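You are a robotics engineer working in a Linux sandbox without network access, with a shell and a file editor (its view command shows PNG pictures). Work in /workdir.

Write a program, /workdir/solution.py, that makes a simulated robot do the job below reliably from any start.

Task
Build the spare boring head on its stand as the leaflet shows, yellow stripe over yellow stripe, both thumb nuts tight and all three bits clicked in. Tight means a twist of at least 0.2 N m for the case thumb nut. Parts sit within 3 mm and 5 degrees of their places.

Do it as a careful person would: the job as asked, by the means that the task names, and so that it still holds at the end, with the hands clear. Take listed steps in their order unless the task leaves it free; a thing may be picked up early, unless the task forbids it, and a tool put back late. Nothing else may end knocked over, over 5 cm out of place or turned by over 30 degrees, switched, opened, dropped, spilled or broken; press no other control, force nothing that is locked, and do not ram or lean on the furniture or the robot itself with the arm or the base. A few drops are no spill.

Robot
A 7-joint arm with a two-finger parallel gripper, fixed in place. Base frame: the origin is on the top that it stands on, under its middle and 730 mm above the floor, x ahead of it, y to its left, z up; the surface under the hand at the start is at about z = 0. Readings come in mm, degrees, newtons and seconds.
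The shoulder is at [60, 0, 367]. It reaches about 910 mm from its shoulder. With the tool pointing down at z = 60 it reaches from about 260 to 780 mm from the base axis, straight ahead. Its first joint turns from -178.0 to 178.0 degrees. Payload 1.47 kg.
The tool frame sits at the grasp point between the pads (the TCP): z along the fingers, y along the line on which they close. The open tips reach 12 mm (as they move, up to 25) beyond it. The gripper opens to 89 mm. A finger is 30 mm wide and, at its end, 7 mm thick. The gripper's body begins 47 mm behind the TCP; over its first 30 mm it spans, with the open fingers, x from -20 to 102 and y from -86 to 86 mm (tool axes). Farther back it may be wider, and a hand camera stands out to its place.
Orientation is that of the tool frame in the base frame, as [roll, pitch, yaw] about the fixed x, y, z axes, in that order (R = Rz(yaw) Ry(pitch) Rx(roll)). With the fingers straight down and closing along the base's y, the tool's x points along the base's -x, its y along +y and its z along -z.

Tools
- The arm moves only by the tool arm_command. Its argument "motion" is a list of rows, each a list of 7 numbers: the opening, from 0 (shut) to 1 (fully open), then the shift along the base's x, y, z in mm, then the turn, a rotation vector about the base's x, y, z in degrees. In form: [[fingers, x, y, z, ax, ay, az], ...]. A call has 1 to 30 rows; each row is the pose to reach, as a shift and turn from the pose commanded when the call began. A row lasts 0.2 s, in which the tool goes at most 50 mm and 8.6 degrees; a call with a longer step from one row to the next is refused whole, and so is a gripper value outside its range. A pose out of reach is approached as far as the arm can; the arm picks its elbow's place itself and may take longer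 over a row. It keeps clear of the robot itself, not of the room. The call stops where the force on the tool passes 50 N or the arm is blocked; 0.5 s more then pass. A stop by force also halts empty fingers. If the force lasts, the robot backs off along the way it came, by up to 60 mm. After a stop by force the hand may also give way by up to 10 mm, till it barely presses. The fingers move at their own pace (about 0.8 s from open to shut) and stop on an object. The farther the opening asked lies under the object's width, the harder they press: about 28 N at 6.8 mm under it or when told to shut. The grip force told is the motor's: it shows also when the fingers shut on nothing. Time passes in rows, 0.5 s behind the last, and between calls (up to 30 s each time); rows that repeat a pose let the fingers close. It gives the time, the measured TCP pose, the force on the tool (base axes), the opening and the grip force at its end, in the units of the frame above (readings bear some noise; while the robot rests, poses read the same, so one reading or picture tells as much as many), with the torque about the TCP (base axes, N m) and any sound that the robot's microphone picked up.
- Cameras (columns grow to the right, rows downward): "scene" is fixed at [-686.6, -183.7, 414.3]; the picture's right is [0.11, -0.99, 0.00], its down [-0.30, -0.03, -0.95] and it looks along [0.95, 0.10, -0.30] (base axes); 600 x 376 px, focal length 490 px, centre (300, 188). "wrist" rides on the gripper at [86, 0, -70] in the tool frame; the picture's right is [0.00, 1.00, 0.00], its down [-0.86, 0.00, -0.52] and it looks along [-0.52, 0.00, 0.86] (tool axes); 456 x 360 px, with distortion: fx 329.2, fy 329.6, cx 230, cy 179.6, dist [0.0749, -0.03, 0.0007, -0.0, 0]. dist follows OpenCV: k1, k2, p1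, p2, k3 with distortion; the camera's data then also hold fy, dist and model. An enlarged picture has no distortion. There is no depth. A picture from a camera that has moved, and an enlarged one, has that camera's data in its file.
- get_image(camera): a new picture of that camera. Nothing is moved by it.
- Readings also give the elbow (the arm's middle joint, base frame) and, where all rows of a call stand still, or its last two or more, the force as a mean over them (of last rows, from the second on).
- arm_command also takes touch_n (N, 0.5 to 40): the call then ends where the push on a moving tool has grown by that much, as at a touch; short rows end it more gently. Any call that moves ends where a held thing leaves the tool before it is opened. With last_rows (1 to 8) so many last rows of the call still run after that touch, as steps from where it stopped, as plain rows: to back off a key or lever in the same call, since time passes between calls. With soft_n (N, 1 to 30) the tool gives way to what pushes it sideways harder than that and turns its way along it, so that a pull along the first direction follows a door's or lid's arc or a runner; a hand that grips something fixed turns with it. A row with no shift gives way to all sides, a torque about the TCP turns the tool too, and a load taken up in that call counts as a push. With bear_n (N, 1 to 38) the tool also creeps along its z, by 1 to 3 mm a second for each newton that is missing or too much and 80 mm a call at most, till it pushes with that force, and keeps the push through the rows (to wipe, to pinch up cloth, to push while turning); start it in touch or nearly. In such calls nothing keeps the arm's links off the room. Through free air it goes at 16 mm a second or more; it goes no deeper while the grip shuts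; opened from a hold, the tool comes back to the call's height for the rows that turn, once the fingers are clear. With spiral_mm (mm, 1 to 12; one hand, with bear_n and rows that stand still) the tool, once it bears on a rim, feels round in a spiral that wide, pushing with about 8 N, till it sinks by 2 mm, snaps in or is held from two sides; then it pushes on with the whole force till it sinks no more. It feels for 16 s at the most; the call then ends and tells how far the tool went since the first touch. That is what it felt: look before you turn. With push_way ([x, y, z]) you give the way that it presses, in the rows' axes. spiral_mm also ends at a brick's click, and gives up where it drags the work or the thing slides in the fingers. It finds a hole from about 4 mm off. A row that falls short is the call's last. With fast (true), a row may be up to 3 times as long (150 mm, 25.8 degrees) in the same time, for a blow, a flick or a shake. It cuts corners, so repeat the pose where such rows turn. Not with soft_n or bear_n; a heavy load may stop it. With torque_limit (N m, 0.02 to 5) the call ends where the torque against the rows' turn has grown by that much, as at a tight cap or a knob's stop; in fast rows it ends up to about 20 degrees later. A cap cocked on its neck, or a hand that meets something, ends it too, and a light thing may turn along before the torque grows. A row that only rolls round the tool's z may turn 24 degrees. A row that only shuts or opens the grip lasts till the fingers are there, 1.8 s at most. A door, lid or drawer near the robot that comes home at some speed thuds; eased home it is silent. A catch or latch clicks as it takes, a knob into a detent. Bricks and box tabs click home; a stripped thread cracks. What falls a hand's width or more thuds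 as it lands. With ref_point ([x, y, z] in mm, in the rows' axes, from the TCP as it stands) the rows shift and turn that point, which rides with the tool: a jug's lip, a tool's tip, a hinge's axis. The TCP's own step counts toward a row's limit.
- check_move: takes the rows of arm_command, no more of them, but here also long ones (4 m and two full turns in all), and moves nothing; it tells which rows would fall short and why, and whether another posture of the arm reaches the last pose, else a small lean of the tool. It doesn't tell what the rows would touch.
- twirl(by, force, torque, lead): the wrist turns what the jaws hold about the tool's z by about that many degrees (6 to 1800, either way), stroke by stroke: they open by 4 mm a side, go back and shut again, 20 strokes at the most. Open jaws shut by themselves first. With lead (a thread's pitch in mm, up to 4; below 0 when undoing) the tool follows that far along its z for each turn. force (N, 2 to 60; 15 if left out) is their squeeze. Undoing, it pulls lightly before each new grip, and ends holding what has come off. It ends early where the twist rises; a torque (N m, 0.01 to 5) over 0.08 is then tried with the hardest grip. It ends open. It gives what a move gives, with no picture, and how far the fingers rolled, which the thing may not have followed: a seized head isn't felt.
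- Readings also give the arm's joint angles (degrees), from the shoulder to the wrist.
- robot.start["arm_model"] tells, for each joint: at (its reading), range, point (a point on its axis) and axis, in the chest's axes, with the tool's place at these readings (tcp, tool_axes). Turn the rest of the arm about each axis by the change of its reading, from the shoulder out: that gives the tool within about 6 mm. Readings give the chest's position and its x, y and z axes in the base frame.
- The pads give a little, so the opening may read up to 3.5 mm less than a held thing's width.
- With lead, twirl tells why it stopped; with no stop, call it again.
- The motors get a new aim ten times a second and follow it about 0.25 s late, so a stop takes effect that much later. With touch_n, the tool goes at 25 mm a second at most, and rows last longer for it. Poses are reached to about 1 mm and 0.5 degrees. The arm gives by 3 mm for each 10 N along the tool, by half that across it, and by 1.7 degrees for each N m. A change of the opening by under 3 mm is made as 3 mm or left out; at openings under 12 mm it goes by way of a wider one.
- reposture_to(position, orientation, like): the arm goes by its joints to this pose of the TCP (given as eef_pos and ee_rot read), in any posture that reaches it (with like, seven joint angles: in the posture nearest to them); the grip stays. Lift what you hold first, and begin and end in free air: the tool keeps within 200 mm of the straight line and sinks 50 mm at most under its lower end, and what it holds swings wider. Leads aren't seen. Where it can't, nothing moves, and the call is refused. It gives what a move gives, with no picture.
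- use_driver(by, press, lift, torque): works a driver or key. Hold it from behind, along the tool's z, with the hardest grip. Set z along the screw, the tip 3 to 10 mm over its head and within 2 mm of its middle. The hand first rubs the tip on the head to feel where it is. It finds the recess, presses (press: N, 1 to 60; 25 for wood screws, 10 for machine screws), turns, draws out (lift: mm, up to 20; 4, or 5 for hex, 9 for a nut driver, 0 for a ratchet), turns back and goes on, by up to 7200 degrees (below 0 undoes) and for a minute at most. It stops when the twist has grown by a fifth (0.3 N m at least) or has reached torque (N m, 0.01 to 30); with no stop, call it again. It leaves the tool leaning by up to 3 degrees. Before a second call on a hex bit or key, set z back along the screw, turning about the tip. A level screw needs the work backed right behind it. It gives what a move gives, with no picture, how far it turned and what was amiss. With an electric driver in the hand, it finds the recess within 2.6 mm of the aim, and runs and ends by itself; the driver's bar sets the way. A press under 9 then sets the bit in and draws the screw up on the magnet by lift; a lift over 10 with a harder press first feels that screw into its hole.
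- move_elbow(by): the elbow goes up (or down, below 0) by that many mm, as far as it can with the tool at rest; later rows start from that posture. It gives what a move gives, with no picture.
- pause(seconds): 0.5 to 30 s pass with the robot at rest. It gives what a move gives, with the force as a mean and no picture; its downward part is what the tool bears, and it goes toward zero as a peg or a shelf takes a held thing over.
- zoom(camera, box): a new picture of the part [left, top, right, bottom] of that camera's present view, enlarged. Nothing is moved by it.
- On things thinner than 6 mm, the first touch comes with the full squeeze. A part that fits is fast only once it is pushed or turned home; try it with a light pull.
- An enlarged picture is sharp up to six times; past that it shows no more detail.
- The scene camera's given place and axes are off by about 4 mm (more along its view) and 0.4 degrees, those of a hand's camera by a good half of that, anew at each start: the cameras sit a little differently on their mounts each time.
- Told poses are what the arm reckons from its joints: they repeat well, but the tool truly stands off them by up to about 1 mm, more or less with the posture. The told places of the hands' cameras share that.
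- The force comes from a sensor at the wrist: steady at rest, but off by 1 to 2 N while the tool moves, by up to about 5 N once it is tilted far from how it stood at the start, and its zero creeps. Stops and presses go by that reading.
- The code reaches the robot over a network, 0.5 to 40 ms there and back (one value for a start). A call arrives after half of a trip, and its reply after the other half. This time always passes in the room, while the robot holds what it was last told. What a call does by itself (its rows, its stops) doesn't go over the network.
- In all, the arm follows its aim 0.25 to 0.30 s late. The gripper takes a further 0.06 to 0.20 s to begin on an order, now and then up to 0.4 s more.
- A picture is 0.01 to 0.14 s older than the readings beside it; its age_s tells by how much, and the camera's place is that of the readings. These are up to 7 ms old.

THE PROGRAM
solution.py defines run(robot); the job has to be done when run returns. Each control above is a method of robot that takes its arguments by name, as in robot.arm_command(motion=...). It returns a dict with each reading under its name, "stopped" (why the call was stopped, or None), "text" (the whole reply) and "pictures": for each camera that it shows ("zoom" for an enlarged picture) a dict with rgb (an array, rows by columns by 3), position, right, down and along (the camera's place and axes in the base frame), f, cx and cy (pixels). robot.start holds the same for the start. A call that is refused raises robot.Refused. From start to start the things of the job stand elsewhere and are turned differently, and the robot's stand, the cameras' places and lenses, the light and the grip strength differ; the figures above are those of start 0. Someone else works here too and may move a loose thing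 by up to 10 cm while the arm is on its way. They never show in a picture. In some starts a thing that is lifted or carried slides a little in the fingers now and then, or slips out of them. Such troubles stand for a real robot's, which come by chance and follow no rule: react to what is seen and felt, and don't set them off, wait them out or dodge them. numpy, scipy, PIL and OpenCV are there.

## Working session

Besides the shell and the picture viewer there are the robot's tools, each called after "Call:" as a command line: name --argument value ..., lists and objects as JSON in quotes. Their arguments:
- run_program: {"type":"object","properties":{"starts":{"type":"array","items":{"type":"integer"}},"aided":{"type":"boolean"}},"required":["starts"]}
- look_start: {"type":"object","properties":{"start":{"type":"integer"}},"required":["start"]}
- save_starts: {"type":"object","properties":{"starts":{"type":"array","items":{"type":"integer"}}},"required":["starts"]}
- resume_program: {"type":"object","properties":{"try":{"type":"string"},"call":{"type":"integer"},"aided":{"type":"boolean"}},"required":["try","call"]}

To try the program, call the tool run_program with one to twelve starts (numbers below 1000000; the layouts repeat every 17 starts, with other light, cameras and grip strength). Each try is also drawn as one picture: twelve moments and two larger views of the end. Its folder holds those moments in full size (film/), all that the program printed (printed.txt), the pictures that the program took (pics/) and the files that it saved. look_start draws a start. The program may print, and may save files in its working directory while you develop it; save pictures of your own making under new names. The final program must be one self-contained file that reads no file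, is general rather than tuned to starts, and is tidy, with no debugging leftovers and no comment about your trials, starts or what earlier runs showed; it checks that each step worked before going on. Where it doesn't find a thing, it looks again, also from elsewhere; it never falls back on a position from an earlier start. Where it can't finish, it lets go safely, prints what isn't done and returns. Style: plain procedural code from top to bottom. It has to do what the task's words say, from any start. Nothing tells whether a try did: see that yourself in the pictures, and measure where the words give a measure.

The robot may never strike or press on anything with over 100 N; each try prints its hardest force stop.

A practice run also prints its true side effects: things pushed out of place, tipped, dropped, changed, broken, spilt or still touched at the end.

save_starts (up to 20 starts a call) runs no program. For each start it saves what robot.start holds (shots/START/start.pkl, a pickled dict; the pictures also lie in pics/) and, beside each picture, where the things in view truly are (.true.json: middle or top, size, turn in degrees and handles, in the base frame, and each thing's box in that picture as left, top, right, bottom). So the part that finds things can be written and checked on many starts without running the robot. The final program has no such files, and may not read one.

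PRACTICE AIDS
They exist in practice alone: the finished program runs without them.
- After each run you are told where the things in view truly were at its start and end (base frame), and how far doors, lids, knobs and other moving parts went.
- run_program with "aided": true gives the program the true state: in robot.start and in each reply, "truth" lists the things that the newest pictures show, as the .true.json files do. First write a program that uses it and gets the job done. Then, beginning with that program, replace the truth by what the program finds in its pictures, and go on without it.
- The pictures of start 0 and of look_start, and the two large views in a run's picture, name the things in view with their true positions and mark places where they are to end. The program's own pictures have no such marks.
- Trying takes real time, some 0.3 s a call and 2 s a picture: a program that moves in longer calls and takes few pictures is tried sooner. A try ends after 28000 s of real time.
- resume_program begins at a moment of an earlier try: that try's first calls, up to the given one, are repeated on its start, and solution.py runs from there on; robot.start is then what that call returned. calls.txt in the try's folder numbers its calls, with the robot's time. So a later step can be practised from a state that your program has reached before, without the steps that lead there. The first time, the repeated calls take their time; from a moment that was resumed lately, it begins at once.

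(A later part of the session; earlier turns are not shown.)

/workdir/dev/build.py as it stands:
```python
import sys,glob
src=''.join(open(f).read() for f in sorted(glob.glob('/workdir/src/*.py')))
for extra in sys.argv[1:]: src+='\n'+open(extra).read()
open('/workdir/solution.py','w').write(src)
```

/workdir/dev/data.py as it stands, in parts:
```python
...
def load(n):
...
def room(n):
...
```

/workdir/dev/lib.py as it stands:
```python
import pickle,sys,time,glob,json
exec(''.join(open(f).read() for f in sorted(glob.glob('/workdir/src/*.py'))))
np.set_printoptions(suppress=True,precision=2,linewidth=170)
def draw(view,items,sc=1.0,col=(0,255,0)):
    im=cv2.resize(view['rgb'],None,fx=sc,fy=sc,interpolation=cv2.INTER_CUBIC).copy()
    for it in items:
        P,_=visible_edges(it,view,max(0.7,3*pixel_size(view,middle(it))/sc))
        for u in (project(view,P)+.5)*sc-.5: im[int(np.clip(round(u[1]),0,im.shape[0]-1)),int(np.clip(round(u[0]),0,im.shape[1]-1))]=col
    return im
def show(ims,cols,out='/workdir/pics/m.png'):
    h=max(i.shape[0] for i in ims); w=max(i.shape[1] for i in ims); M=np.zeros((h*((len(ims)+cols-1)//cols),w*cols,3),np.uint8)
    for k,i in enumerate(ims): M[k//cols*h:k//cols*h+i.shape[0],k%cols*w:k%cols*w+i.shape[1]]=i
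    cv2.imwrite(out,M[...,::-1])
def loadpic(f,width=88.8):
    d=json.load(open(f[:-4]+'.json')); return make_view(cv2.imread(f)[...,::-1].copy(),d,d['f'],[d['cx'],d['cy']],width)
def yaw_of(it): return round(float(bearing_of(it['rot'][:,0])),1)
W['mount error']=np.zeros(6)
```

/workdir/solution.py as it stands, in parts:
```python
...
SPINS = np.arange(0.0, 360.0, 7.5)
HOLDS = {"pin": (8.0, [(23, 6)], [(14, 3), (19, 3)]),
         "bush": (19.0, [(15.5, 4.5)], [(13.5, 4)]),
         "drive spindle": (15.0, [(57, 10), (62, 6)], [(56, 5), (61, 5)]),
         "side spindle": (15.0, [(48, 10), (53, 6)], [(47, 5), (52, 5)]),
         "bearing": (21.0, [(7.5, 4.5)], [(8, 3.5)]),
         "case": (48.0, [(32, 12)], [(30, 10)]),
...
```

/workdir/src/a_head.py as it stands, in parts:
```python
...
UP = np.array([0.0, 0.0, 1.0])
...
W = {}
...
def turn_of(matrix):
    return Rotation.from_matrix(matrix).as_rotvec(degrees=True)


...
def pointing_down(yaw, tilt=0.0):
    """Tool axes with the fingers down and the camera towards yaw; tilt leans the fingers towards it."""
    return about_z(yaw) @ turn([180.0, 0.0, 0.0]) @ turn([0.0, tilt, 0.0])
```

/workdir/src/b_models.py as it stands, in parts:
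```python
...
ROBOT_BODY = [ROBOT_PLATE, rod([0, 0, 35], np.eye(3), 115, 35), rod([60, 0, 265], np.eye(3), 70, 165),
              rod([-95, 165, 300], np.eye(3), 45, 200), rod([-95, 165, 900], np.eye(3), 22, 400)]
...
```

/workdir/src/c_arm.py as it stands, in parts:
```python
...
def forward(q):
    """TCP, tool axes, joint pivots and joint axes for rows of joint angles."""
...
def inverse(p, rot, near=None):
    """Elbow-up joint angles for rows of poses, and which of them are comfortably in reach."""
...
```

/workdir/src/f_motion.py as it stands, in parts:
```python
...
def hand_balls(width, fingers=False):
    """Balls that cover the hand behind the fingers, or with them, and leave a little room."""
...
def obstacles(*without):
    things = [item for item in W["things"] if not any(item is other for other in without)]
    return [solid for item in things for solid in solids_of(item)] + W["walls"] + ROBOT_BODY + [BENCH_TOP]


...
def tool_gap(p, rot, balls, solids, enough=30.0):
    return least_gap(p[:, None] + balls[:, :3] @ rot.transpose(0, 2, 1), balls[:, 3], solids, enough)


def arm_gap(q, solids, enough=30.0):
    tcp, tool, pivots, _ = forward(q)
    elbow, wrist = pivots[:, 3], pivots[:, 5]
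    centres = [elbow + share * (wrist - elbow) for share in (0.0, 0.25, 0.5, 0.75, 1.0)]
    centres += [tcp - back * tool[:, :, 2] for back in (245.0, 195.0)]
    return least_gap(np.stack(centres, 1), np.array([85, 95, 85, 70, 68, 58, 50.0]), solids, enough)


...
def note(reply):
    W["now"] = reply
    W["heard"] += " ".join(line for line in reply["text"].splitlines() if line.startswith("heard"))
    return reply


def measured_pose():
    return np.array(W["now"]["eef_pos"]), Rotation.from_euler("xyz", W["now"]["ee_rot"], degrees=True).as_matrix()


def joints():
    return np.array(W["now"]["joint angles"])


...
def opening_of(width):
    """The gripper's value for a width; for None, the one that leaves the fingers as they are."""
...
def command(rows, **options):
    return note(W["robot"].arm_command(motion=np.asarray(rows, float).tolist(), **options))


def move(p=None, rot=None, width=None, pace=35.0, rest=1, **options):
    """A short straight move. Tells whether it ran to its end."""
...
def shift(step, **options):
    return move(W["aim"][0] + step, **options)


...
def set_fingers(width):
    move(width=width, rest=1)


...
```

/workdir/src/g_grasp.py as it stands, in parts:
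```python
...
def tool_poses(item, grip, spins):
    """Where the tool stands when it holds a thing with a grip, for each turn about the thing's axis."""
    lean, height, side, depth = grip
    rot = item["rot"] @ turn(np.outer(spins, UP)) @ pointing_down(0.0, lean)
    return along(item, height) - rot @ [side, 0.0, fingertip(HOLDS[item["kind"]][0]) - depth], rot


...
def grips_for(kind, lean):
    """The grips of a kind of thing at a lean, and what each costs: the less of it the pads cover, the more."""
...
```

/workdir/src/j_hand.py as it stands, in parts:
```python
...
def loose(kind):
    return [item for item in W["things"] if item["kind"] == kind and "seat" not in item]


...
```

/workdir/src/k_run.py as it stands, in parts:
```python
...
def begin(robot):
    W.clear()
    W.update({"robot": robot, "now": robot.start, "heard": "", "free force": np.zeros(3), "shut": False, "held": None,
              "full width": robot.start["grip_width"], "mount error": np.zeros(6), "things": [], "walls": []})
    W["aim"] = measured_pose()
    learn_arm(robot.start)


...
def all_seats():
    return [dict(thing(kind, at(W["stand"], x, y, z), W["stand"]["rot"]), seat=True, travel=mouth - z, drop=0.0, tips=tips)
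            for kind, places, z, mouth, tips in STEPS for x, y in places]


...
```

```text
1 32 pin@0->S0z44 [-10.0, -3.0, -2.5] c12 o10 4s | bush@0->B0z0 [-10.0, 0.0, 7.25] c9 o10 2s | side @0->S0z51 [-20.0, 3.0, 11.0] c13 o10 7s | beari@0->B0z0 [-15.0, 5.0, 2.75] c10 o10 1s | beari@0->B0z0 [-10.0, 1.0, 2.75] c9 o10 2s | beari@0->B0z0 [-10.0, 1.0, 2.75] c9 o10 1s | case@0->S0z56 [-25.0, 0.0, 11.75] c9 o10 1s | nut@0->B0z0 [-10.0, 0.0, 8.0] c7 o10 1s | drill@0->S0z91 [-10.0, 0.0, -1.75] c10 o10 3s | drill@0->S0z91 [-10.0, 0.0, -1.75] c10 o10 3s | cup b@77->S0z91 [-45.0, -3.0, 6.5] c15 o10 2s
2 40 pin@0->S0z44 [-35.0, 8.0, -4.0] c21 o10 3s | bush@0->B0z0 [-25.0, -3.0, 5.0] c11 o10 5s | beari@0->B0z0 [-15.0, 5.0, 2.75] c9 o10 2s | beari@0->B0z0 [-30.0, 12.0, 4.25] c11 o10 3s | beari@0->B0z0 [-10.0, 1.0, 2.75] c9 o10 1s | beari@0->B0z0 [-10.0, 1.0, 2.75] c9 o10 1s | case@0->S0z56 [-10.0, 0.0, 11.75] c8 o10 1s | nut@0->B0z0 [10.0, 0.0, 8.0] c8 o10 2s | nut@0->B0z0 [30.0, -1.0, 4.25] c10 o10 3s | drill@0->S0z91 [-15.0, 2.0, -2.5] c11 o10 5s | drill@0->S0z91 [-25.0, 6.0, -3.25] c14 o10 5s | NONE cup bit
3 37 pin@0->S0z44 [-10.0, 0.0, -1.75] c11 o10 3s | NONE bush | drive@0->S0z42 [10.0, 0.0, 11.75] c7 o10 3s | side @0->S0z51 [-25.0, 0.0, 2.75] c10 o10 6s | beari@0->B0z0 [-10.0, 1.0, 2.75] c9 o10 1s | beari@0->B0z0 [10.0, -1.0, 2.75] c9 o10 1s | beari@0->B0z0 [-10.0, 1.0, 2.75] c9 o10 1s | beari@0->B0z0 [-10.0, 1.0, 2.75] c9 o10 1s | case@0->S0z56 [-25.0, 0.0, 11.75] c9 o10 1s | nut@0->B0z0 [30.0, -1.0, 4.25] c10 o10 3s | nut@0->B0z0 [-10.0, 0.0, 8.0] c7 o10 0s | drill@0->S0z91 [-15.0, 2.0, -2.5] c11 o10 4s | drill@0->S0z91 [-10.0, 0.0, -1.75] c10 o10 3s | cup b@77->S0z91 [-55.0, -3.0, 5.75] c15 o10 3s
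4 73 pin@0->B90z6 [-25.0, -8.0, -1.75] c17 o10 6s | pin@0->S0z44 [-15.0, -1.0, -4.0] c11 o10 3s | pin@90->S0z52 [-25.0, -9.0, -5.5] c17 o10 1s | bush@0->B0z0 [0.0, 0.0, 4.5] c3 o10 1s | bush@0->B0z0 [-10.0, 0.0, 7.25] c9 o10 1s | bush@0->B0z0 [-15.0, 3.0, 6.5] c12 o10 4s | bush@0->B0z0 [0.0, 0.0, 4.5] c3 o10 1s | bush@0->B0z0 [0.0, 0.0, 4.5] c3 o10 1s | bush@0->B0z0 [-10.0, 0.0, 7.25] c8 o10 1s | bush@0->B0z0 [0.0, 0.0, 4.5] c3 o10 1s | bush@0->B0z0 [0.0, 0.0, 4.5] c3 o10 1s | bush@0->B0z0 [-10.0, 0.0, 7.25] c8 o10 1s | bush@0->B0z0 [0.0, 0.0, 4.5] c3 o10 1s | bush@0->B0z0 [0.0, 0.0, 4.5] c3 o10 1s | bush@0->B0z0 [-10.0, 0.0, 7.25] c8 o10 1s | bush@0->B0z0 [0.0, 0.0, 4.5] c3 o10 1s | bush@0->B0z0 [0.0, 0.0, 4.5] c3 o10 1s | bush@0->B0z0 [-10.0, 0.0, 7.25] c8 o10 1s | drive@0->S0z42 [-30.0, 0.0, 8.0] c8 o10 3s | side @0->S0z51 [-30.0, 0.0, 2.0] c12 o10 6s | side @0->S0z51 [-35.0, 0.0, 3.5] c11 o10 7s | beari@0->B0z0 [-15.0, 8.0, 3.5] c9 o10 1s | beari@0->B0z0 [0.0, -4.0, 4.5] c4 o10 1s | beari@0->B0z0 [-10.0, 1.0, 2.75] c9 o10 2s | beari@0->B0z0 [0.0, 0.0, 4.5] c3 o10 1s | beari@0->B0z0 [0.0, 0.0, 4.5] c3 o10 1s | beari@0->B0z0 [0.0, 0.0, 4.5] c3 o10 1s | beari@0->B0z0 [0.0, 0.0, 4.5] c3 o10 1s | beari@0->B0z0 [0.0, 0.0, 4.5] c3 o10 1s | beari@0->B0z0 [0.0, 0.0, 4.5] c3 o10 1s | beari@0->B0z0 [0.0, 0.0, 4.5] c3 o10 1s | beari@0->B0z0 [0.0, 0.0, 4.5] c3 o10 1s | beari@0->B0z0 [0.0, 0.0, 4.5] c3 o10 1s | beari@0->B0z0 [0.0, 0.0, 4.5] c3 o10 1s | beari@0->B0z0 [0.0, 0.0, 4.5] c3 o10 1s | beari@0->B0z0 [0.0, 0.0, 4.5] c3 o10 1s | case@0->S0z56 [-30.0, 0.0, 11.0] c11 o10 2s | span24 | nut@0->B0z0 [-10.0, 0.0, 8.0] c8 o10 1s | nut@0->B0z0 [-20.0, 0.0, 5.75] c9 o10 1s | nut@0->B0z0 [-10.0, 0.0, 8.0] c7 o10 0s | nut@0->B0z0 [0.0, 0.0, 6.0] c3 o10 0s | nut@0->B0z0 [-10.0, 0.0, 8.0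] c7 o10 0s | span24 | nut@0->B0z0 [0.0, 0.0, 6.0] c3 o10 0s | nut@0->B0z0 [-10.0, 0.0, 8.0] c7 o10 0s | nut@0->B0z0 [0.0, 0.0, 6.0] c3 o10 0s | nut@0->B0z0 [-10.0, 0.0, 8.0] c7 o10 0s | nut@0->B0z0 [0.0, 0.0, 6.0] c3 o10 0s | drill@0->S0z91 [-15.0, 2.0, -2.5] c11 o10 5s | drill@0->S0z91 [-15.0, 2.0, -2.5] c11 o10 4s | cup b@77->S0z91 [-35.0, 0.0, 7.25] c13 o10 4s
5 62 pin@0->S0z44 [-10.0, -3.0, -2.5] c12 o10 3s | pin@0->B90z8 [-40.0, -6.0, -0.25] c17 o10 9s | pin@90->S0z52 [-35.0, -7.0, -5.5] c17 o10 1s | bush@0->B0z0 [-10.0, 0.0, 7.25] c9 o10 1s | bush@0->B0z0 [-30.0, 0.0, 5.75] c10 o10 2s | bush@0->B0z0 [0.0, 0.0, 4.5] c3 o10 1s | bush@0->B0z0 [0.0, 0.0, 4.5] c3 o10 1s | bush@0->B0z0 [0.0, 0.0, 4.5] c3 o10 1s | bush@0->B0z0 [0.0, 0.0, 4.5] c3 o10 1s | bush@0->B0z0 [0.0, 0.0, 4.5] c3 o10 1s | bush@0->B0z0 [0.0, 0.0, 4.5] c3 o10 1s | bush@0->B0z0 [0.0, 0.0, 4.5] c3 o10 1s | bush@0->B0z0 [0.0, 0.0, 4.5] c3 o10 1s | bush@0->B0z0 [0.0, 0.0, 4.5] c3 o10 1s | bush@0->B0z0 [0.0, 0.0, 4.5] c3 o10 1s | bush@0->B0z0 [0.0, 0.0, 4.5] c3 o10 1s | bush@0->B0z0 [0.0, 0.0, 4.5] c3 o10 1s | bush@0->B0z0 [0.0, 0.0, 4.5] c3 o10 1s | drive@0->S0z42 [-10.0, 0.0, 11.75] c7 o10 1s | side @0->S0z51 [-15.0, 3.0, 11.75] c12 o10 6s | side @0->S0z51 [-15.0, 0.0, 4.25] c9 o10 4s | beari@0->B0z0 [0.0, 0.0, 4.5] c3 o10 1s | beari@0->B0z0 [0.0, 0.0, 4.5] c3 o10 1s | beari@0->B0z0 [0.0, 0.0, 4.5] c3 o10 1s | beari@0->B0z0 [0.0, 0.0, 4.5] c3 o10 1s | beari@0->B0z0 [0.0, 0.0, 4.5] c3 o10 1s | beari@0->B0z0 [0.0, 0.0, 4.5] c3 o10 1s | beari@0->B0z0 [0.0, 0.0, 4.5] c3 o10 1s | beari@0->B0z0 [0.0, 0.0, 4.5] c3 o10 1s | beari@0->B0z0 [0.0, 0.0, 4.5] c3 o10 1s | beari@0->B0z0 [0.0, 0.0, 4.5] c3 o10 1s | beari@0->B0z0 [0.0, 0.0, 4.5] c3 o10 1s | beari@0->B0z0 [0.0, 0.0, 4.5] c3 o10 1s | beari@0->B0z0 [0.0, 0.0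, 4.5] c3 o10 1s | beari@0->B0z0 [0.0, 0.0, 4.5] c3 o10 1s | beari@0->B0z0 [0.0, 0.0, 4.5] c3 o10 1s | case@0->S0z56 [-15.0, 0.0, 11.75] c9 o10 1s | span24 | nut@0->B0z0 [-10.0, 0.0, 8.0] c8 o10 1s | nut@0->B0z0 [-10.0, 0.0, 8.0] c8 o10 1s | nut@0->B0z0 [-10.0, 0.0, 8.0] c8 o10 0s | nut@0->B0z0 [-10.0, 0.0, 8.0] c8 o10 0s | nut@0->B0z0 [-10.0, 0.0, 8.0] c8 o10 0s | nut@0->B0z0 [-10.0, 0.0, 8.0] c8 o10 1s | nut@0->B0z0 [-10.0, 0.0, 8.0] c8 o10 1s | nut@0->B0z0 [-10.0, 0.0, 8.0] c8 o10 1s | nut@0->B0z0 [-10.0, 0.0, 8.0] c8 o10 1s | nut@0->B0z0 [-10.0, 0.0, 8.0] c8 o10 1s | drill@0->S0z91 [-10.0, 0.0, -1.75] c11 o10 4s | drill@0->S0z91 [-10.0, 0.0, -1.75] c10 o10 3s | cup b@76->S0z91 [-45.0, 0.0, 6.5] c13 o10 3s
6 39 pin@0->S0z44 [-10.0, 0.0, -1.75] c11 o10 3s | bush@0->B0z0 [-10.0, 3.0, 7.25] c10 o10 2s | bush@180->B90z20 [-130.0, -14.0, 0.5] c37 o10 1s | bush@90->B90z10 [-55.0, -7.0, 5.0] c12 o10 2s | bush@90->B90z10 [-55.0, -7.0, 5.0] c12 o10 2s | bush@90->B90z10 [-55.0, -7.0, 5.0] c12 o10 2s | bush@90->B90z10 [-55.0, -7.0, 5.0] c12 o10 2s | beari@0->B0z0 [-15.0, 8.0, 3.5] c9 o10 2s | beari@0->B0z0 [-10.0, 1.0, 2.75] c9 o10 1s | beari@0->B0z0 [-20.0, 7.0, 2.75] c10 o10 2s | beari@0->B0z0 [-10.0, 1.0, 2.75] c9 o10 1s | beari@0->B0z0 [-10.0, 1.0, 2.75] c9 o10 1s | beari@0->B0z0 [-10.0, 1.0, 2.75] c9 o10 1s | case@0->S0z56 [-10.0, 0.0, 11.75] c8 o10 0s | nut@0->B0z0 [-10.0, 0.0, 8.0] c8 o10 0s | drill@0->S0z91 [-30.0, 13.0, -2.5] c13 o10 5s | drill@0->S0z91 [-25.0, 15.0, -2.5] c12 o10 5s | cup b@73->S0z91 [-10.0, -3.0, 8.0] c12 o10 2s
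7 110 pin@0->S0z44 [-20.0, 2.0, -4.0] c18 o5 4s | pin@0->B0z0 [-10.0, 0.0, 10.25] c7 o10 11s | pin@0->B0z0 [0.0, 0.0, 6.0] c3 o10 9s | pin@0->B0z0 [0.0, 0.0, 6.0] c3 o10 9s | pin@0->B0z0 [0.0, 0.0, 6.0] c3 o10 9s | pin@0->B0z0 [0.0, 0.0, 6.0] c3 o10 9s | bush@0->B0z0 [45.0, -1.0, 3.5] c15 o10 2s | bush@0->B0z0 [-10.0, 0.0, 7.25] c9 o10 2s | bush@0->B0z0 [-10.0, 0.0, 7.25] c8 o10 2s | bush@0->B0z0 [0.0, 0.0, 4.5] c3 o10 1s | bush@0->B0z0 [0.0, 0.0, 4.5] c3 o10 1s | bush@0->B0z0 [0.0, -4.0, 4.5] c4 o10 1s | bush@0->B0z0 [0.0, 0.0, 4.5] c3 o10 1s | bush@0->B0z0 [0.0, 0.0, 4.5] c3 o10 1s | bush@0->B0z0 [0.0, -4.0, 4.5] c4 o10 1s | bush@0->B0z0 [0.0, 0.0, 4.5] c3 o10 1s | bush@0->B0z0 [0.0, 0.0, 4.5] c3 o10 1s | bush@0->B0z0 [0.0, -4.0, 4.5] c4 o10 1s | bush@0->B0z0 [0.0, 0.0, 4.5] c3 o10 1s | bush@0->B0z0 [0.0, 0.0, 4.5] c3 o10 1s | bush@0->B0z0 [0.0, -4.0, 4.5] c4 o10 1s | drive@0->S0z42 [-15.0, 0.0, 10.25] c8 o10 2s | side @0->S0z51 [-40.0, 0.0, 2.75] c11 o10 6s | side @0->S0z51 [-40.0, 0.0, 2.75] c12 o10 6s | beari@0->B0z0 [0.0, 0.0, 4.5] c3 o10 1s | beari@0->B0z0 [-10.0, 1.0, 2.75] c9 o10 1s | beari@0->B0z0 [-10.0, 1.0, 2.75] c9 o10 1s | beari@0->B0z0 [0.0, 0.0, 4.5] c3 o10 1s | beari@0->B0z0 [0.0, 0.0, 4.5] c3 o10 1s | beari@0->B0z0 [-10.0, 1.0, 2.75] c9 o10 1s | beari@0->B0z0 [0.0, 0.0, 4.5] c3 o10 1s | beari@0->B0z0 [0.0, 0.0, 4.5] c3 o10 1s | beari@0->B0z0 [-10.0, 1.0, 2.75] c9 o10 1s | beari@0->B0z0 [0.0, 0.0, 4.5] c3 o10 1s | beari@0->B0z0 [0.0, 0.0, 4.5] c3 o10 1s | beari@0->B0z0 [-10.0, 1.0, 2.75] c9 o10 1s | beari@0->B0z0 [0.0, 0.0, 4.5] c3 o10 1s | beari@0->B0z0 [0.0, 0.0, 4.5] c3 o10 1s | beari@0->B0z0 [-10.0, 1.0, 2.75] c9 o10 1s | case@0->S0z56 [-40.0, 0.0, 10.25] c10 o10 2s | span24 | nut@0->B0z0 [-10.0, 0.0, 8.0] c7 o10 0s | nut@0->B0z0 [-10.0, 0.0, 8.0] c7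 o10 1s | nut@0->B0z0 [0.0, 0.0, 6.0] c3 o10 0s | nut@0->B0z0 [-10.0, 0.0, 8.0] c7 o10 1s | nut@0->B0z0 [0.0, 0.0, 6.0] c3 o10 0s | span24 | nut@0->B0z0 [-10.0, 0.0, 8.0] c7 o10 1s | nut@0->B0z0 [0.0, 0.0, 6.0] c3 o10 0s | nut@0->B0z0 [-10.0, 0.0, 8.0] c7 o10 1s | nut@0->B0z0 [0.0, 0.0, 6.0] c3 o10 0s | nut@0->B0z0 [-10.0, 0.0, 8.0] c7 o10 1s | drill@0->S0z91 [-20.0, 14.0, -2.5] c11 o10 6s | drill@0->S0z91 [-20.0, 14.0, -2.5] c11 o10 5s | cup b@74->S0z91 [-60.0, 0.0, 8.75] c13 o10 4s
8 33 NONE bush | beari@0->B0z0 [-25.0, 12.0, 4.25] c10 o10 2s | beari@0->B0z0 [-10.0, 1.0, 2.75] c9 o10 1s | beari@0->B0z0 [-10.0, 1.0, 2.75] c9 o10 1s | case@0->S0z56 [-15.0, 0.0, 11.75] c8 o10 1s | drill@0->S0z91 [-10.0, 0.0, -1.75] c10 o10 3s | drill@0->S0z91 [-10.0, 0.0, -1.75] c10 o10 3s | cup b@75->S0z91 [-15.0, -3.0, 7.25] c12 o10 3s
9 165 pin@0->S0z44 [-10.0, -3.0, -2.5] c11 o10 2s | pin@0->B0z0 [-30.0, 0.0, 3.5] c13 o10 8s | pin@0->B0z0 [0.0, 0.0, 6.0] c3 o10 9s | pin@0->B0z0 [0.0, 0.0, 6.0] c3 o10 9s | pin@0->B0z0 [0.0, 0.0, 6.0] c3 o10 9s | pin@0->B0z0 [0.0, 0.0, 6.0] c3 o10 9s | bush@0->B0z0 [0.0, 0.0, 4.5] c3 o10 1s | bush@0->B0z0 [0.0, 0.0, 4.5] c3 o10 1s | bush@0->B0z0 [0.0, 0.0, 4.5] c3 o10 1s | bush@0->B0z0 [0.0, 0.0, 4.5] c3 o10 1s | bush@0->B0z0 [0.0, 0.0, 4.5] c3 o10 1s | bush@0->B0z0 [0.0, 0.0, 4.5] c3 o10 1s | bush@0->B0z0 [0.0, 0.0, 4.5] c3 o10 1s | bush@0->B0z0 [0.0, 0.0, 4.5] c3 o10 1s | bush@0->B0z0 [0.0, 0.0, 4.5] c3 o10 1s | bush@0->B0z0 [0.0, 0.0, 4.5] c3 o10 1s | bush@0->B0z0 [0.0, 0.0, 4.5] c3 o10 1s | bush@0->B0z0 [0.0, 0.0, 4.5] c3 o10 1s | bush@0->B0z0 [0.0, 0.0, 4.5] c3 o10 1s | bush@0->B0z0 [0.0, 0.0, 4.5] c3 o10 1s | bush@0->B0z0 [0.0, 0.0, 4.5] c3 o10 1s | drive@0->S0z42 [-10.0, 0.0, 11.75] c7 o10 1s | side @0->S0z51 [-25.0, 0.0, 2.75] c10 o10 6s | side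 @24->S0z51 [-40.0, 0.0, 2.75] c13 o10 6s | beari@0->B0z0 [-10.0, 1.0, 2.75] c9 o10 6s | beari@0->B0z0 [-10.0, 1.0, 2.75] c9 o10 6s | beari@0->B0z0 [-10.0, 1.0, 2.75] c9 o10 5s | beari@0->B0z0 [0.0, 0.0, 4.5] c3 o10 4s | beari@0->B0z0 [-10.0, 1.0, 2.75] c9 o10 5s | beari@0->B0z0 [0.0, 0.0, 4.5] c3 o10 5s | beari@0->B0z0 [-10.0, 1.0, 2.75] c9 o10 5s | beari@0->B0z0 [0.0, 0.0, 4.5] c3 o10 5s | beari@0->B0z0 [-10.0, 1.0, 2.75] c9 o10 5s | beari@0->B0z0 [0.0, 0.0, 4.5] c3 o10 5s | beari@0->B0z0 [-10.0, 1.0, 2.75] c9 o10 5s | beari@0->B0z0 [0.0, 0.0, 4.5] c3 o10 5s | beari@0->B0z0 [-10.0, 1.0, 2.75] c9 o10 5s | beari@0->B0z0 [0.0, 0.0, 4.5] c3 o10 5s | beari@0->B0z0 [-10.0, 1.0, 2.75] c9 o10 5s | case@0->S0z56 [-25.0, 0.0, 11.75] c9 o10 2s | span24 | nut@0->B0z0 [0.0, 0.0, 6.0] c4 o10 0s | nut@0->B0z0 [-15.0, 0.0, 6.5] c8 o10 1s | nut@0->B0z0 [0.0, 0.0, 6.0] c3 o10 0s | nut@0->B0z0 [-10.0, 0.0, 8.0] c7 o10 0s | nut@0->B0z0 [0.0, 0.0, 6.0] c3 o10 0s | span24 | nut@0->B0z0 [0.0, 0.0, 6.0] c3 o10 0s | nut@0->B0z0 [0.0, 0.0, 6.0] c3 o10 0s | nut@0->B0z0 [0.0, 0.0, 6.0] c3 o10 0s | nut@0->B0z0 [0.0, 0.0, 6.0] c3 o10 0s | nut@0->B0z0 [0.0, 0.0, 6.0] c3 o10 0s | drill@0->S0z91 [-10.0, 0.0, -1.75] c10 o10 3s | drill@0->S0z91 [-15.0, 2.0, -2.5] c11 o10 5s | cup b@74->S0z91 [-30.0, 0.0, 7.25] c14 o10 5s
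10 20 drive@0->S0z42 [-15.0, 0.0, 10.25] c8 o10 3s | beari@0->B0z0 [-10.0, 1.0, 2.75] c9 o10 1s | beari@0->B0z0 [-10.0, 1.0, 2.75] c9 o10 1s | beari@0->B0z0 [-10.0, 1.0, 2.75] c9 o10 1s | case@0->S0z56 [-15.0, 0.0, 8.75] c9 o10 1s | drill@0->S0z91 [-10.0, 0.0, -1.75] c10 o10 3s | drill@0->S0z91 [-10.0, 0.0, -1.75] c10 o10 3s | cup b@77->S0z91 [-40.0, -3.0, 6.5] c18 o5 1s
11 23 bush@180->B90z17 [-120.0, -12.0, 2.75] c21 o10 0s | bush@90->B90z10 [-55.0, -7.0, 5.0] c12 o10 2s | bush@90->B90z10 [-55.0, -7.0, 5.0] c12 o10 2s | bush@90->B90z10 [-55.0, -7.0, 5.0] c12 o10 2s | bush@90->B90z10 [-55.0, -7.0, 5.0] c12 o10 1s | beari@0->B0z0 [-10.0, 1.0, 2.75] c9 o10 2s | case@0->S0z56 [-15.0, 0.0, 11.75] c8 o10 1s | drill@0->S0z91 [-10.0, 0.0, -1.75] c10 o10 3s | drill@0->S0z91 [-10.0, 0.0, -1.75] c10 o10 3s | cup b@74->B74z5 [-95.0, 0.0, 3.5] c14 o10 3s | cup b@74->S0z91 [-30.0, 0.0, 7.25] c10 o10 1s
12 55 nut@0->B0z0 [0.0, 0.0, 6.0] c3 o10 3s | pin@90->S0z52 [-35.0, -7.0, -5.5] c25 o5 9s | NONE pin | bush@0->B0z0 [15.0, 0.0, 7.25] c8 o10 3s | bush@0->B0z0 [-10.0, 0.0, 7.25] c8 o10 1s | bush@0->B0z0 [-10.0, 0.0, 7.25] c8 o10 1s | bush@0->B0z0 [-10.0, 0.0, 7.25] c8 o10 1s | bush@0->B0z0 [-10.0, 0.0, 7.25] c8 o10 1s | bush@0->B0z0 [-10.0, 0.0, 7.25] c8 o10 1s | bush@0->B0z0 [-10.0, 0.0, 7.25] c8 o10 1s | bush@0->B0z0 [-10.0, 0.0, 7.25] c8 o10 1s | bush@0->B0z0 [-10.0, 0.0, 7.25] c8 o10 1s | bush@0->B0z0 [-10.0, 0.0, 7.25] c8 o10 1s | bush@0->B0z0 [-10.0, 0.0, 7.25] c8 o10 1s | drive@0->S0z42 [10.0, 0.0, 8.75] c7 o10 2s | beari@0->B0z0 [-20.0, 10.0, 3.5] c11 o10 2s | beari@0->B0z0 [-15.0, 2.0, 2.0] c11 o10 2s | beari@0->B0z0 [-10.0, 1.0, 2.75] c9 o10 2s | beari@0->B0z0 [-10.0, 1.0, 2.75] c9 o10 1s | beari@0->B0z0 [-10.0, 1.0, 2.75] c9 o10 1s | beari@0->B0z0 [-10.0, 1.0, 2.75] c9 o10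 1s | beari@0->B0z0 [-10.0, 1.0, 2.75] c9 o10 1s | beari@0->B0z0 [-10.0, 1.0, 2.75] c9 o10 1s | beari@0->B0z0 [-10.0, 1.0, 2.75] c9 o10 1s | beari@0->B0z0 [-10.0, 1.0, 2.75] c9 o10 1s | beari@0->B0z0 [-10.0, 1.0, 2.75] c9 o10 1s | case@0->S0z56 [-10.0, 0.0, 11.75] c7 o10 0s | drill@0->S0z91 [-10.0, 0.0, -1.75] c10 o10 3s | drill@0->S0z91 [-10.0, 0.0, -1.75] c10 o10 3s | cup b@72->S0z91 [-10.0, 0.0, 8.0] c10 o10 1s
13 23 bush@72->B0z0 [-20.0, -7.0, 5.0] c11 o10 1s | beari@0->B0z0 [-30.0, 9.0, 2.75] c13 o10 3s | beari@0->B0z0 [-10.0, 1.0, 2.75] c9 o10 1s | beari@0->B0z0 [-15.0, 2.0, 2.0] c12 o10 2s | case@0->S0z56 [-10.0, 0.0, 11.75] c7 o10 0s | nut@0->B0z0 [-10.0, 0.0, 8.0] c8 o10 0s | drill@0->S0z91 [-10.0, 0.0, -1.75] c10 o10 3s | drill@0->S0z91 [-10.0, 0.0, -1.75] c10 o10 3s | cup b@73->S0z91 [-60.0, 0.0, 8.75] c13 o10 5s
14 114 pin@0->S0z44 [-15.0, -1.0, -4.0] c11 o10 3s | pin@0->B0z0 [-10.0, 0.0, 7.25] c8 o10 14s | pin@0->B0z0 [0.0, 0.0, 6.0] c3 o10 9s | pin@0->B0z0 [0.0, 0.0, 6.0] c3 o10 10s | pin@0->B0z0 [0.0, 0.0, 6.0] c3 o10 10s | pin@0->B0z0 [0.0, 0.0, 6.0] c3 o10 10s | bush@0->B0z0 [-25.0, 0.0, 6.5] c11 o10 4s | bush@0->B0z0 [-10.0, 0.0, 7.25] c9 o10 1s | bush@0->B0z0 [0.0, 0.0, 4.5] c3 o10 1s | bush@0->B0z0 [0.0, -4.0, 4.5] c4 o10 1s | bush@0->B0z0 [0.0, 0.0, 4.5] c3 o10 1s | bush@0->B0z0 [0.0, 0.0, 4.5] c3 o10 1s | bush@0->B0z0 [0.0, -4.0, 4.5] c4 o10 1s | bush@0->B0z0 [0.0, 0.0, 4.5] c3 o10 1s | bush@0->B0z0 [0.0, 0.0, 4.5] c3 o10 1s | bush@0->B0z0 [0.0, -4.0, 4.5] c4 o10 1s | bush@0->B0z0 [0.0, 0.0, 4.5] c3 o10 1s | bush@0->B0z0 [0.0, 0.0, 4.5] c3 o10 1s | bush@0->B0z0 [0.0, -4.0, 4.5] c4 o10 1s | bush@0->B0z0 [0.0, 0.0, 4.5] c3 o10 1s | bush@0->B0z0 [0.0, 0.0, 4.5] c3 o10 1s | drive@0->S0z42 [-10.0, 0.0, 8.75] c7 o10 1s | side @0->S0z51 [-40.0, 0.0, 2.75]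 c12 o10 7s | side @0->S0z51 [-30.0, 0.0, 2.0] c10 o10 6s | beari@0->B0z0 [0.0, 0.0, 4.5] c3 o10 1s | beari@0->B0z0 [0.0, 0.0, 4.5] c3 o10 1s | beari@0->B0z0 [0.0, 0.0, 4.5] c3 o10 1s | beari@0->B0z0 [0.0, 0.0, 4.5] c3 o10 1s | beari@0->B0z0 [0.0, 0.0, 4.5] c3 o10 1s | beari@0->B0z0 [0.0, 0.0, 4.5] c3 o10 1s | beari@0->B0z0 [0.0, 0.0, 4.5] c3 o10 1s | beari@0->B0z0 [0.0, 0.0, 4.5] c3 o10 1s | beari@0->B0z0 [0.0, 0.0, 4.5] c3 o10 1s | beari@0->B0z0 [0.0, 0.0, 4.5] c3 o10 1s | beari@0->B0z0 [0.0, 0.0, 4.5] c3 o10 1s | beari@0->B0z0 [0.0, 0.0, 4.5] c3 o10 1s | beari@0->B0z0 [0.0, 0.0, 4.5] c3 o10 1s | beari@0->B0z0 [0.0, 0.0, 4.5] c3 o10 1s | beari@0->B0z0 [0.0, 0.0, 4.5] c3 o10 1s | case@0->S0z56 [-30.0, 0.0, 8.0] c10 o10 3s | span24 | nut@0->B0z0 [-10.0, 0.0, 8.0] c9 o10 1s | nut@0->B0z0 [-10.0, 0.0, 8.0] c7 o10 1s | nut@0->B0z0 [0.0, 0.0, 6.0] c3 o10 0s | nut@0->B0z0 [-10.0, 0.0, 8.0] c7 o10 1s | nut@0->B0z0 [0.0, 0.0, 6.0] c3 o10 0s | span24 | nut@0->B0z0 [-10.0, 0.0, 8.0] c7 o10 1s | nut@0->B0z0 [0.0, 0.0, 6.0] c3 o10 0s | nut@0->B0z0 [-10.0, 0.0, 8.0] c7 o10 1s | nut@0->B0z0 [0.0, 0.0, 6.0] c3 o10 0s | nut@0->B0z0 [-10.0, 0.0, 8.0] c7 o10 1s | drill@0->S0z91 [-15.0, 2.0, -2.5] c11 o10 5s | drill@0->S0z91 [-10.0, 0.0, -1.75] c10 o10 3s | cup b@73->S0z91 [-30.0, 0.0, 7.25] c12 o10 5s
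15 60 pin@0->S0z44 [-10.0, -3.0, -2.5] c12 o10 3s | pin@0->S0z44 [-10.0, 8.0, -0.25] c13 o10 4s | bush@0->B0z0 [-10.0, 0.0, 7.25] c8 o10 1s | bush@0->B0z0 [10.0, -1.0, 10.25] c9 o10 3s | bush@0->B0z0 [-10.0, -2.0, 9.5] c9 o10 2s | bush@0->B0z0 [0.0, 0.0, 4.5] c3 o10 1s | bush@0->B0z0 [0.0, 0.0, 4.5] c3 o10 1s | bush@0->B0z0 [0.0, 0.0, 4.5] c3 o10 1s | bush@0->B0z0 [0.0, 0.0, 4.5] c3 o10 0s | bush@0->B0z0 [0.0, 0.0, 4.5] c3 o10 0s | bush@0->B0z0 [0.0, 0.0, 4.5] c3 o10 0s | bush@0->B0z0 [0.0, 0.0, 4.5] c3 o10 1s | bush@0->B0z0 [0.0, 0.0, 4.5] c3 o10 0s | bush@0->B0z0 [0.0, 0.0, 4.5] c3 o10 0s | bush@0->B0z0 [0.0, 0.0, 4.5] c3 o10 1s | bush@0->B0z0 [0.0, 0.0, 4.5] c3 o10 0s | bush@0->B0z0 [0.0, 0.0, 4.5] c3 o10 0s | drive@0->S0z42 [-10.0, 0.0, 11.75] c7 o10 1s | side @0->S0z51 [-15.0, 3.0, 11.75] c10 o10 6s | side @0->S0z51 [-15.0, 0.0, 4.25] c9 o10 5s | beari@0->B0z0 [-10.0, 1.0, 2.75] c9 o10 2s | beari@0->B0z0 [10.0, -9.0, 4.25] c10 o10 2s | beari@0->B0z0 [0.0, 0.0, 4.5] c3 o10 1s | beari@0->B0z0 [0.0, 0.0, 4.5] c3 o10 1s | beari@0->B0z0 [0.0, 0.0, 4.5] c3 o10 1s | beari@0->B0z0 [0.0, 0.0, 4.5] c3 o10 1s | beari@0->B0z0 [0.0, 0.0, 4.5] c3 o10 1s | beari@0->B0z0 [0.0, 0.0, 4.5] c3 o10 1s | beari@0->B0z0 [0.0, 0.0, 4.5] c3 o10 1s | beari@0->B0z0 [0.0, 0.0, 4.5] c3 o10 1s | beari@0->B0z0 [0.0, 0.0, 4.5] c3 o10 1s | beari@0->B0z0 [0.0, 0.0, 4.5] c3 o10 1s | beari@0->B0z0 [0.0, 0.0, 4.5] c3 o10 1s | beari@0->B0z0 [0.0, 0.0, 4.5] c3 o10 1s | beari@0->B0z0 [0.0, 0.0, 4.5] c3 o10 1s | case@0->S0z56 [-15.0, 0.0, 11.75] c9 o10 1s | span24 | nut@0->B0z0 [-15.0, 0.0, 6.5] c9 o10 2s | nut@0->B0z0 [-10.0, 0.0, 8.0] c8 o10 1s | nut@0->B0z0 [-10.0, 0.0, 8.0] c7 o10 1s | nut@0->B0z0 [-10.0, 0.0, 8.0] c8 o10 1s | nut@0->B0z0 [-10.0, 0.0, 8.0] c7 o10 1s | nut@0->B0z0 [-10.0, 0.0, 8.0] c8 o10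 1s | nut@0->B0z0 [-10.0, 0.0, 8.0] c7 o10 1s | nut@0->B0z0 [-10.0, 0.0, 8.0] c8 o10 1s | nut@0->B0z0 [-10.0, 0.0, 8.0] c7 o10 1s | nut@0->B0z0 [-10.0, 0.0, 8.0] c8 o10 1s | drill@0->S0z91 [-10.0, 0.0, -1.75] c11 o10 4s | drill@0->S0z91 [-10.0, 0.0, -1.75] c10 o10 3s | cup b@74->S0z91 [-40.0, 0.0, 6.5] c13 o10 2s
16 37 pin@0->B90z6 [-25.0, -8.0, -1.75] c20 o10 13s | pin@90->S0z52 [-25.0, -9.0, -5.5] c17 o10 1s | bush@0->B0z0 [-10.0, 0.0, 7.25] c9 o10 2s | beari@0->B0z0 [-10.0, 1.0, 2.75] c9 o10 2s | beari@0->B0z0 [-10.0, 1.0, 2.75] c9 o10 1s | NONE case | nut@0->B0z0 [-15.0, 0.0, 6.5] c9 o10 2s | drill@0->S0z91 [-10.0, 0.0, -1.75] c10 o10 3s | drill@0->S0z91 [-10.0, 0.0, -1.75] c10 o10 3s | cup b@76->S0z91 [-45.0, 0.0, 6.5] c15 o10 3s
```

```bash
cd /workdir && cat > dev/t11.py <<'E'
exec(open('/workdir/dev/data.py').read())
for n in (0,10,7):
    sv,truth=room(n); W['things']=pickle.load(open(f'/tmp/things{n}.pkl','rb')); W['stand']=W['things'][0]
    S=all_seats(); sol=obstacles()
    for it in (S[2],loose('drill')[0],loose('bearing')[0]):
        grip=grips_for(it['kind'],0)[0][0]; p,rot=tool_poses(it,grip,SPINS[::6]); sol=obstacles(it); w=HOLDS[it['kind']][0]
        q,good=inverse(p,rot)
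        print(n,it['kind'],it['pos'].round(),'good',good*1,'hand',tool_gap(p,rot,hand_balls(w+5),sol).round().astype(int),'arm',arm_gap(q,sol).round().astype(int),q[0].round())
print(W['limits'].tolist())
E
python3 dev/t11.py
```

```text
0 bush [ 256. -113.   47.] good [0 0 0 0 0 0 0 0] hand [30 21  8 21 30 21  8 21] arm [-18 -17 -18 -18 -18 -18 -18 -18] [-30.  -3.   0. 177.   0.   6. -75.]
0 drill [  89. -301.    5.] good [0 0 0 0 0 0 0 0] hand [28 28 12 12 28 28 12 12] arm [27 27 27 27 27 27 27 27] [-85.  14.   0. 161.   0.   4. -85.]
0 bearing [ 393. -118.    0.] good [0 0 0 0 0 0 0 0] hand [ 20  19  19 -12  15  19  19   1] arm [30 30 30 30 30 30 30 30] [-20.  25.   0. 150.   0.   5. -20.]
10 bush [ 400. -260.   47.] good [1 1 1 0 1 1 1 1] hand [30 21  8 21 30 21  8 21] arm [30 30 30 30 30 30 30 30] [-37.  21.   0. 137.  -0.  21. -37.]
10 drill [ 213. -336.    5.] good [0 0 0 0 0 0 0 0] hand [30 13 12 27 30 13 12 27] arm [30 30 30 30 30 30 30 30] [-66.  20.   0. 149.  -0.  11. -65.]
10 bearing [  69. -395.    0.] good [0 0 0 0 0 0 0 0] hand [30 27 30 30 30 30 30 30] arm [30 30 30 30 30 30 30 30] [-89.  28.   0. 142.  -0.  10. -89.]
7 bush [260.  -1.  47.] good [0 0 0 0 0 0 0 0] hand [30 21  8 21 30 21  8 21] arm [-42 -42 -42 -42 -42 -42 -42 -42] [ -0.  -7.   0. 182.  -0.   5. -90.]
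7 drill [ 285. -214.    5.] good [0 0 0 0 0 0 0 0] hand [10 17 30 21 10 17 30 21] arm [30 30 30 30 30 30 30 30] [-44.  15.   0. 160.  -0.   5. -44.]
7 bearing [ 357. -321.   -0.] good [1 1 1 0 1 1 1 1] hand [30 19 24 30 30 19 24 30] arm [30 30 30 30 30 30 30 30] [-47.  32.   0. 133.  -0.  15. -47.]
[[-175.0, 175.0], [-116.0, 118.0], [-175.0, 175.0], [-3.0, 181.0], [-175.0, 175.0], [-95.0, 178.0], [-175.0, 175.0]]
```

```bash
cd /workdir && cat > dev/t11.py <<'E'
exec(open('/workdir/dev/data.py').read())
out=[]
for n in range(17):
    W.update(pickle.load(open(f'/tmp/room{n}.pkl','rb'))); T=pickle.load(open(f'/tmp/things{n}.pkl','rb')); s=T[0]
    out.append(f"{n}:{s['pos'][:2].round().astype(int).tolist()} y{yaw_of(s):.0f} r{np.linalg.norm(s['pos']-[60,0,0]):.0f} min{min(np.linalg.norm(t['pos'][:2]-[60,0]) for t in T[2:]):.0f} max{max(np.linalg.norm(t['pos'][:2]-[60,0]) for t in T[2:]):.0f}")
print(' | '.join(out))
sv,truth=room(7)
tcp,tool,piv,ax=forward(np.zeros(7)); print(tcp,tool[0,:,2]); print(np.c_[piv[0],ax[0]].round(1))
def ik(p,rot,q,fixed):
    q=np.array(q,float); free=[j for j in range(7) if j!=fixed]
    for _ in range(200):
        tcp,tool,pivots,axes=forward(q); miss=np.r_[(p-tcp[0])/300,np.radians(turn_of(rot@tool[0].T))]
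        J=np.c_[np.cross(axes[0],tcp[0]-pivots[0])/300,axes[0]]; j=J[free]
        st=np.linalg.solve(j@j.T+1e-4*np.eye(6),j@miss); q[free]+=np.degrees(st*min(1,0.2/max(abs(st).max(),1e-9)))
    return q,np.linalg.norm(miss),np.linalg.svd(J)[1][-1]
for r in (170,200,240,300,400):
    q=np.array([0,10,0,160,0,20,0.])
    for j5 in (0,30,60,90,120,150,170):
        q[4]=j5; q,e,s=ik(np.array([60+r,0,90.]),pointing_down(0),q,4)
        print(r,q.round().astype(int),round(e,3),round(s,2),forward(q)[2][0,3].round().astype(int),arm_gap(q[None],ROBOT_BODY).round())
E
python3 dev/t11.py
```

```text
0:[254, -111] y45 r224 min174 max533 | 1:[400, -58] y0 r345 min152 max775 | 2:[398, 142] y0 r367 min150 max802 | 3:[242, -325] y-45 r372 min155 max792 | 4:[218, -147] y45 r216 min148 max462 | 5:[147, -218] y45 r234 min138 max570 | 6:[383, -113] y-45 r342 min135 max718 | 7:[257, -1] y90 r197 min187 max437 | 8:[466, 100] y45 r418 min151 max752 | 9:[254, -112] y45 r224 min160 max489 | 10:[400, -257] y-0 r426 min194 max754 | 11:[400, -258] y-0 r427 min217 max721 | 12:[258, 398] y90 r445 min192 max765 | 13:[258, 300] y90 r359 min138 max705 | 14:[183, -182] y45 r220 min188 max511 | 15:[147, -218] y45 r234 min234 max537 | 16:[259, 302] y90 r361 min147 max760
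[[ -41.12    0.24 1249.33]] [-0.  0.  1.]
[[  59.8    0.1  367.     0.     0.     1. ]
 [  59.8    0.1  367.     0.     1.     0. ]
 [  59.8    0.1  660.1    0.     0.     1. ]
 [ 112.3    0.1  660.     0.     1.    -0. ]
 [  34.9    0.1 1002.6   -0.     0.     1. ]
 [  34.9    0.1 1002.6    0.     1.    -0. ]
 [ -41.1    0.2 1099.5   -0.     0.     1. ]]
170 [  0 -17   0 188   0   9   0] 0.0 0.19 [ 22   0 662] [-79.]
170 [ -4 -17  18 187  30  10 -16] 0.0 0.15 [ 25  19 662] [-73.]
170 [-23 -18  49 184  60  15 -34] 0.0 0.14 [ 23  59 657] [-55.]
170 [-47 -52  89 181  90  52 -48] 0.0 0.17 [-59 204 549] [-54.]
170 [ -30 -113  121  184  120  115  -34] 0.0 0.15 [-142  170  228] [-99.]
170 [ -12 -126  153  187  150  132  -16] 0.0 0.14 [-142   66  159] [-101.]
170 [  -4 -127  171  188  170  135   -5] 0.0 0.14 [-142   21  149] [-117.]
200 [  0 -10   0 182   0   8   0] 0.0 0.16 [ 58   0 665] [-47.]
200 [-15 -10  27 181  30   9 -18] 0.0 0.15 [ 60  25 664] [-41.]
200 [-45 -15  67 178  60  16 -38] 0.0 0.14 [ 55  74 655] [-23.]
200 [-59 -57  94 174  90  57 -52] 0.0 0.24 [-25 240 522] [-23.]
200 [ -40 -125  119  178  120  124  -38] 0.0 0.18 [-83 181 179] [-110.]
200 [ -17 -140  151  181  150  141  -18] 0.0 0.19 [-79  70 113] [-108.]
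200 [  -5 -142  170  182  170  144   -6] 0.0 0.2 [-78  22 104] [-139.]
240 [  0  -4   0 175   0   9   0] 0.0 0.12 [ 94   0 663] [-10.]
240 [-54  -6  64 173  30  11 -20] 0.0 0.08 [ 94  34 661] [-8.]
240 [-73 -16  91 170  60  19 -41] 0.0 0.1 [ 86  96 648] [-1.]
240 [-70 -65  96 167  90  64 -55] 0.0 0.33 [ 15 269 486] [22.]
240 [ -53 -134  112  170  120  129  -41] 0.0 0.21 [-21 188 151] [-53.]
240 [ -27 -152  144  173  150  146  -20] 0.0 0.24 [-15  73  88] [-102.]
240 [  -9 -155  168  174  170  150   -7] 0.0 0.27 [-14  23  79] [-139.]
300 [  0   5   0 163   0  12   0] 0.0 0.16 [135   0 655] [18.]
300 [ 60   9 -53 162  30  15 -21] 0.0 0.09 [134  47 651] [23.]
300 [ 83  23 -70 158  60  26 -43] 0.0 0.17 [124 126 629] [30.]
300 [ 99  74 -82 155  90  72 -56] 0.0 0.43 [ 69 288 442] [30.]
300 [108 138 -81 158 120 131 -43] 0.0 0.24 [ 49 195 142] [-44.]
300 [128 162 -58 162 150 149 -21] 0.0 0.2 [55 78 80] [-96.]
300 [158 168 -24 163 170 152  -7] 0.0 0.28 [56 24 70] [-108.]
400 [  0  17   0 143   0  20   0] 0.0 0.28 [195   0 632] [30.]
400 [ 38  21 -34 142  30  23 -22] 0.0 0.27 [193  66 625] [30.]
400 [ 66  37 -61 138  60  38 -42] 0.0 0.35 [181 163 584] [30.]
400 [ 83  83 -83 136  90  80 -53] 0.0 0.49 [149 282 398] [30.]
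400 [ 83 135 -98 138 120 127 -42] 0.0 0.33 [139 202 163] [-23.]
400 [  70  162 -112  142  150  145  -22] 0.0 0.18 [142  87  94] [-84.]
400 [  41  172 -140  143  170  149   -7] 0.0 0.24 [143  27  83] [-83.]
```

```bash
cd /workdir && cat > dev/x4.py <<'E'
def run(robot):
    np.set_printoptions(suppress=True,precision=1,linewidth=170)
    begin(robot); set_fingers(20)
    def st(t): print(t,W['now']['time_s'],measured_pose()[0],W['now']['ee_rot'],joints().round().astype(int),np.round(W['now']['elbow']),W['now']['stopped'])
    def wob():
        ph=np.arange(1,14)*np.pi/3; rows=np.zeros((13,7)); rows[:,0]=opening_of(None); rows[:,4]=3.5*np.cos(ph); rows[:,5]=3.5*np.sin(ph); command(rows); st(' wob'); W['aim']=measured_pose(); move(rot=pointing_down(0),rest=2); st(' back')
    def low():
        r=robot.check_move(motion=[[0.3,-10,0,-z,0,0,0] for z in (20,40,60,80)]); print(r['text'][:400])
    note(robot.reposture_to(position=[257,0,260],orientation=[180,0,0])); W['aim']=measured_pose(); st('free')
    move(np.array([257,0,145.]),pace=20); st('down'); wob(); low(); shift(100*UP)
    for like in ([59,-57,-94,174,-90,57,52],[-59,-57,94,174,90,57,-52]):
        try:
            note(robot.reposture_to(position=[257,0,240],orientation=[180,0,0],like=like)); W['aim']=measured_pose(); st('swung')
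        except robot.Refused as e: print('REF',str(e)[:200]); continue
        move(np.array([257,0,145.]),pace=20); st('down'); wob(); low()
        move(rot=pointing_down(80)); st('roll'); move(rot=pointing_down(0)); st('roll'); shift(100*UP); st('up')
E
python3 dev/build.py dev/x4.py
```

```text
(no output)
```

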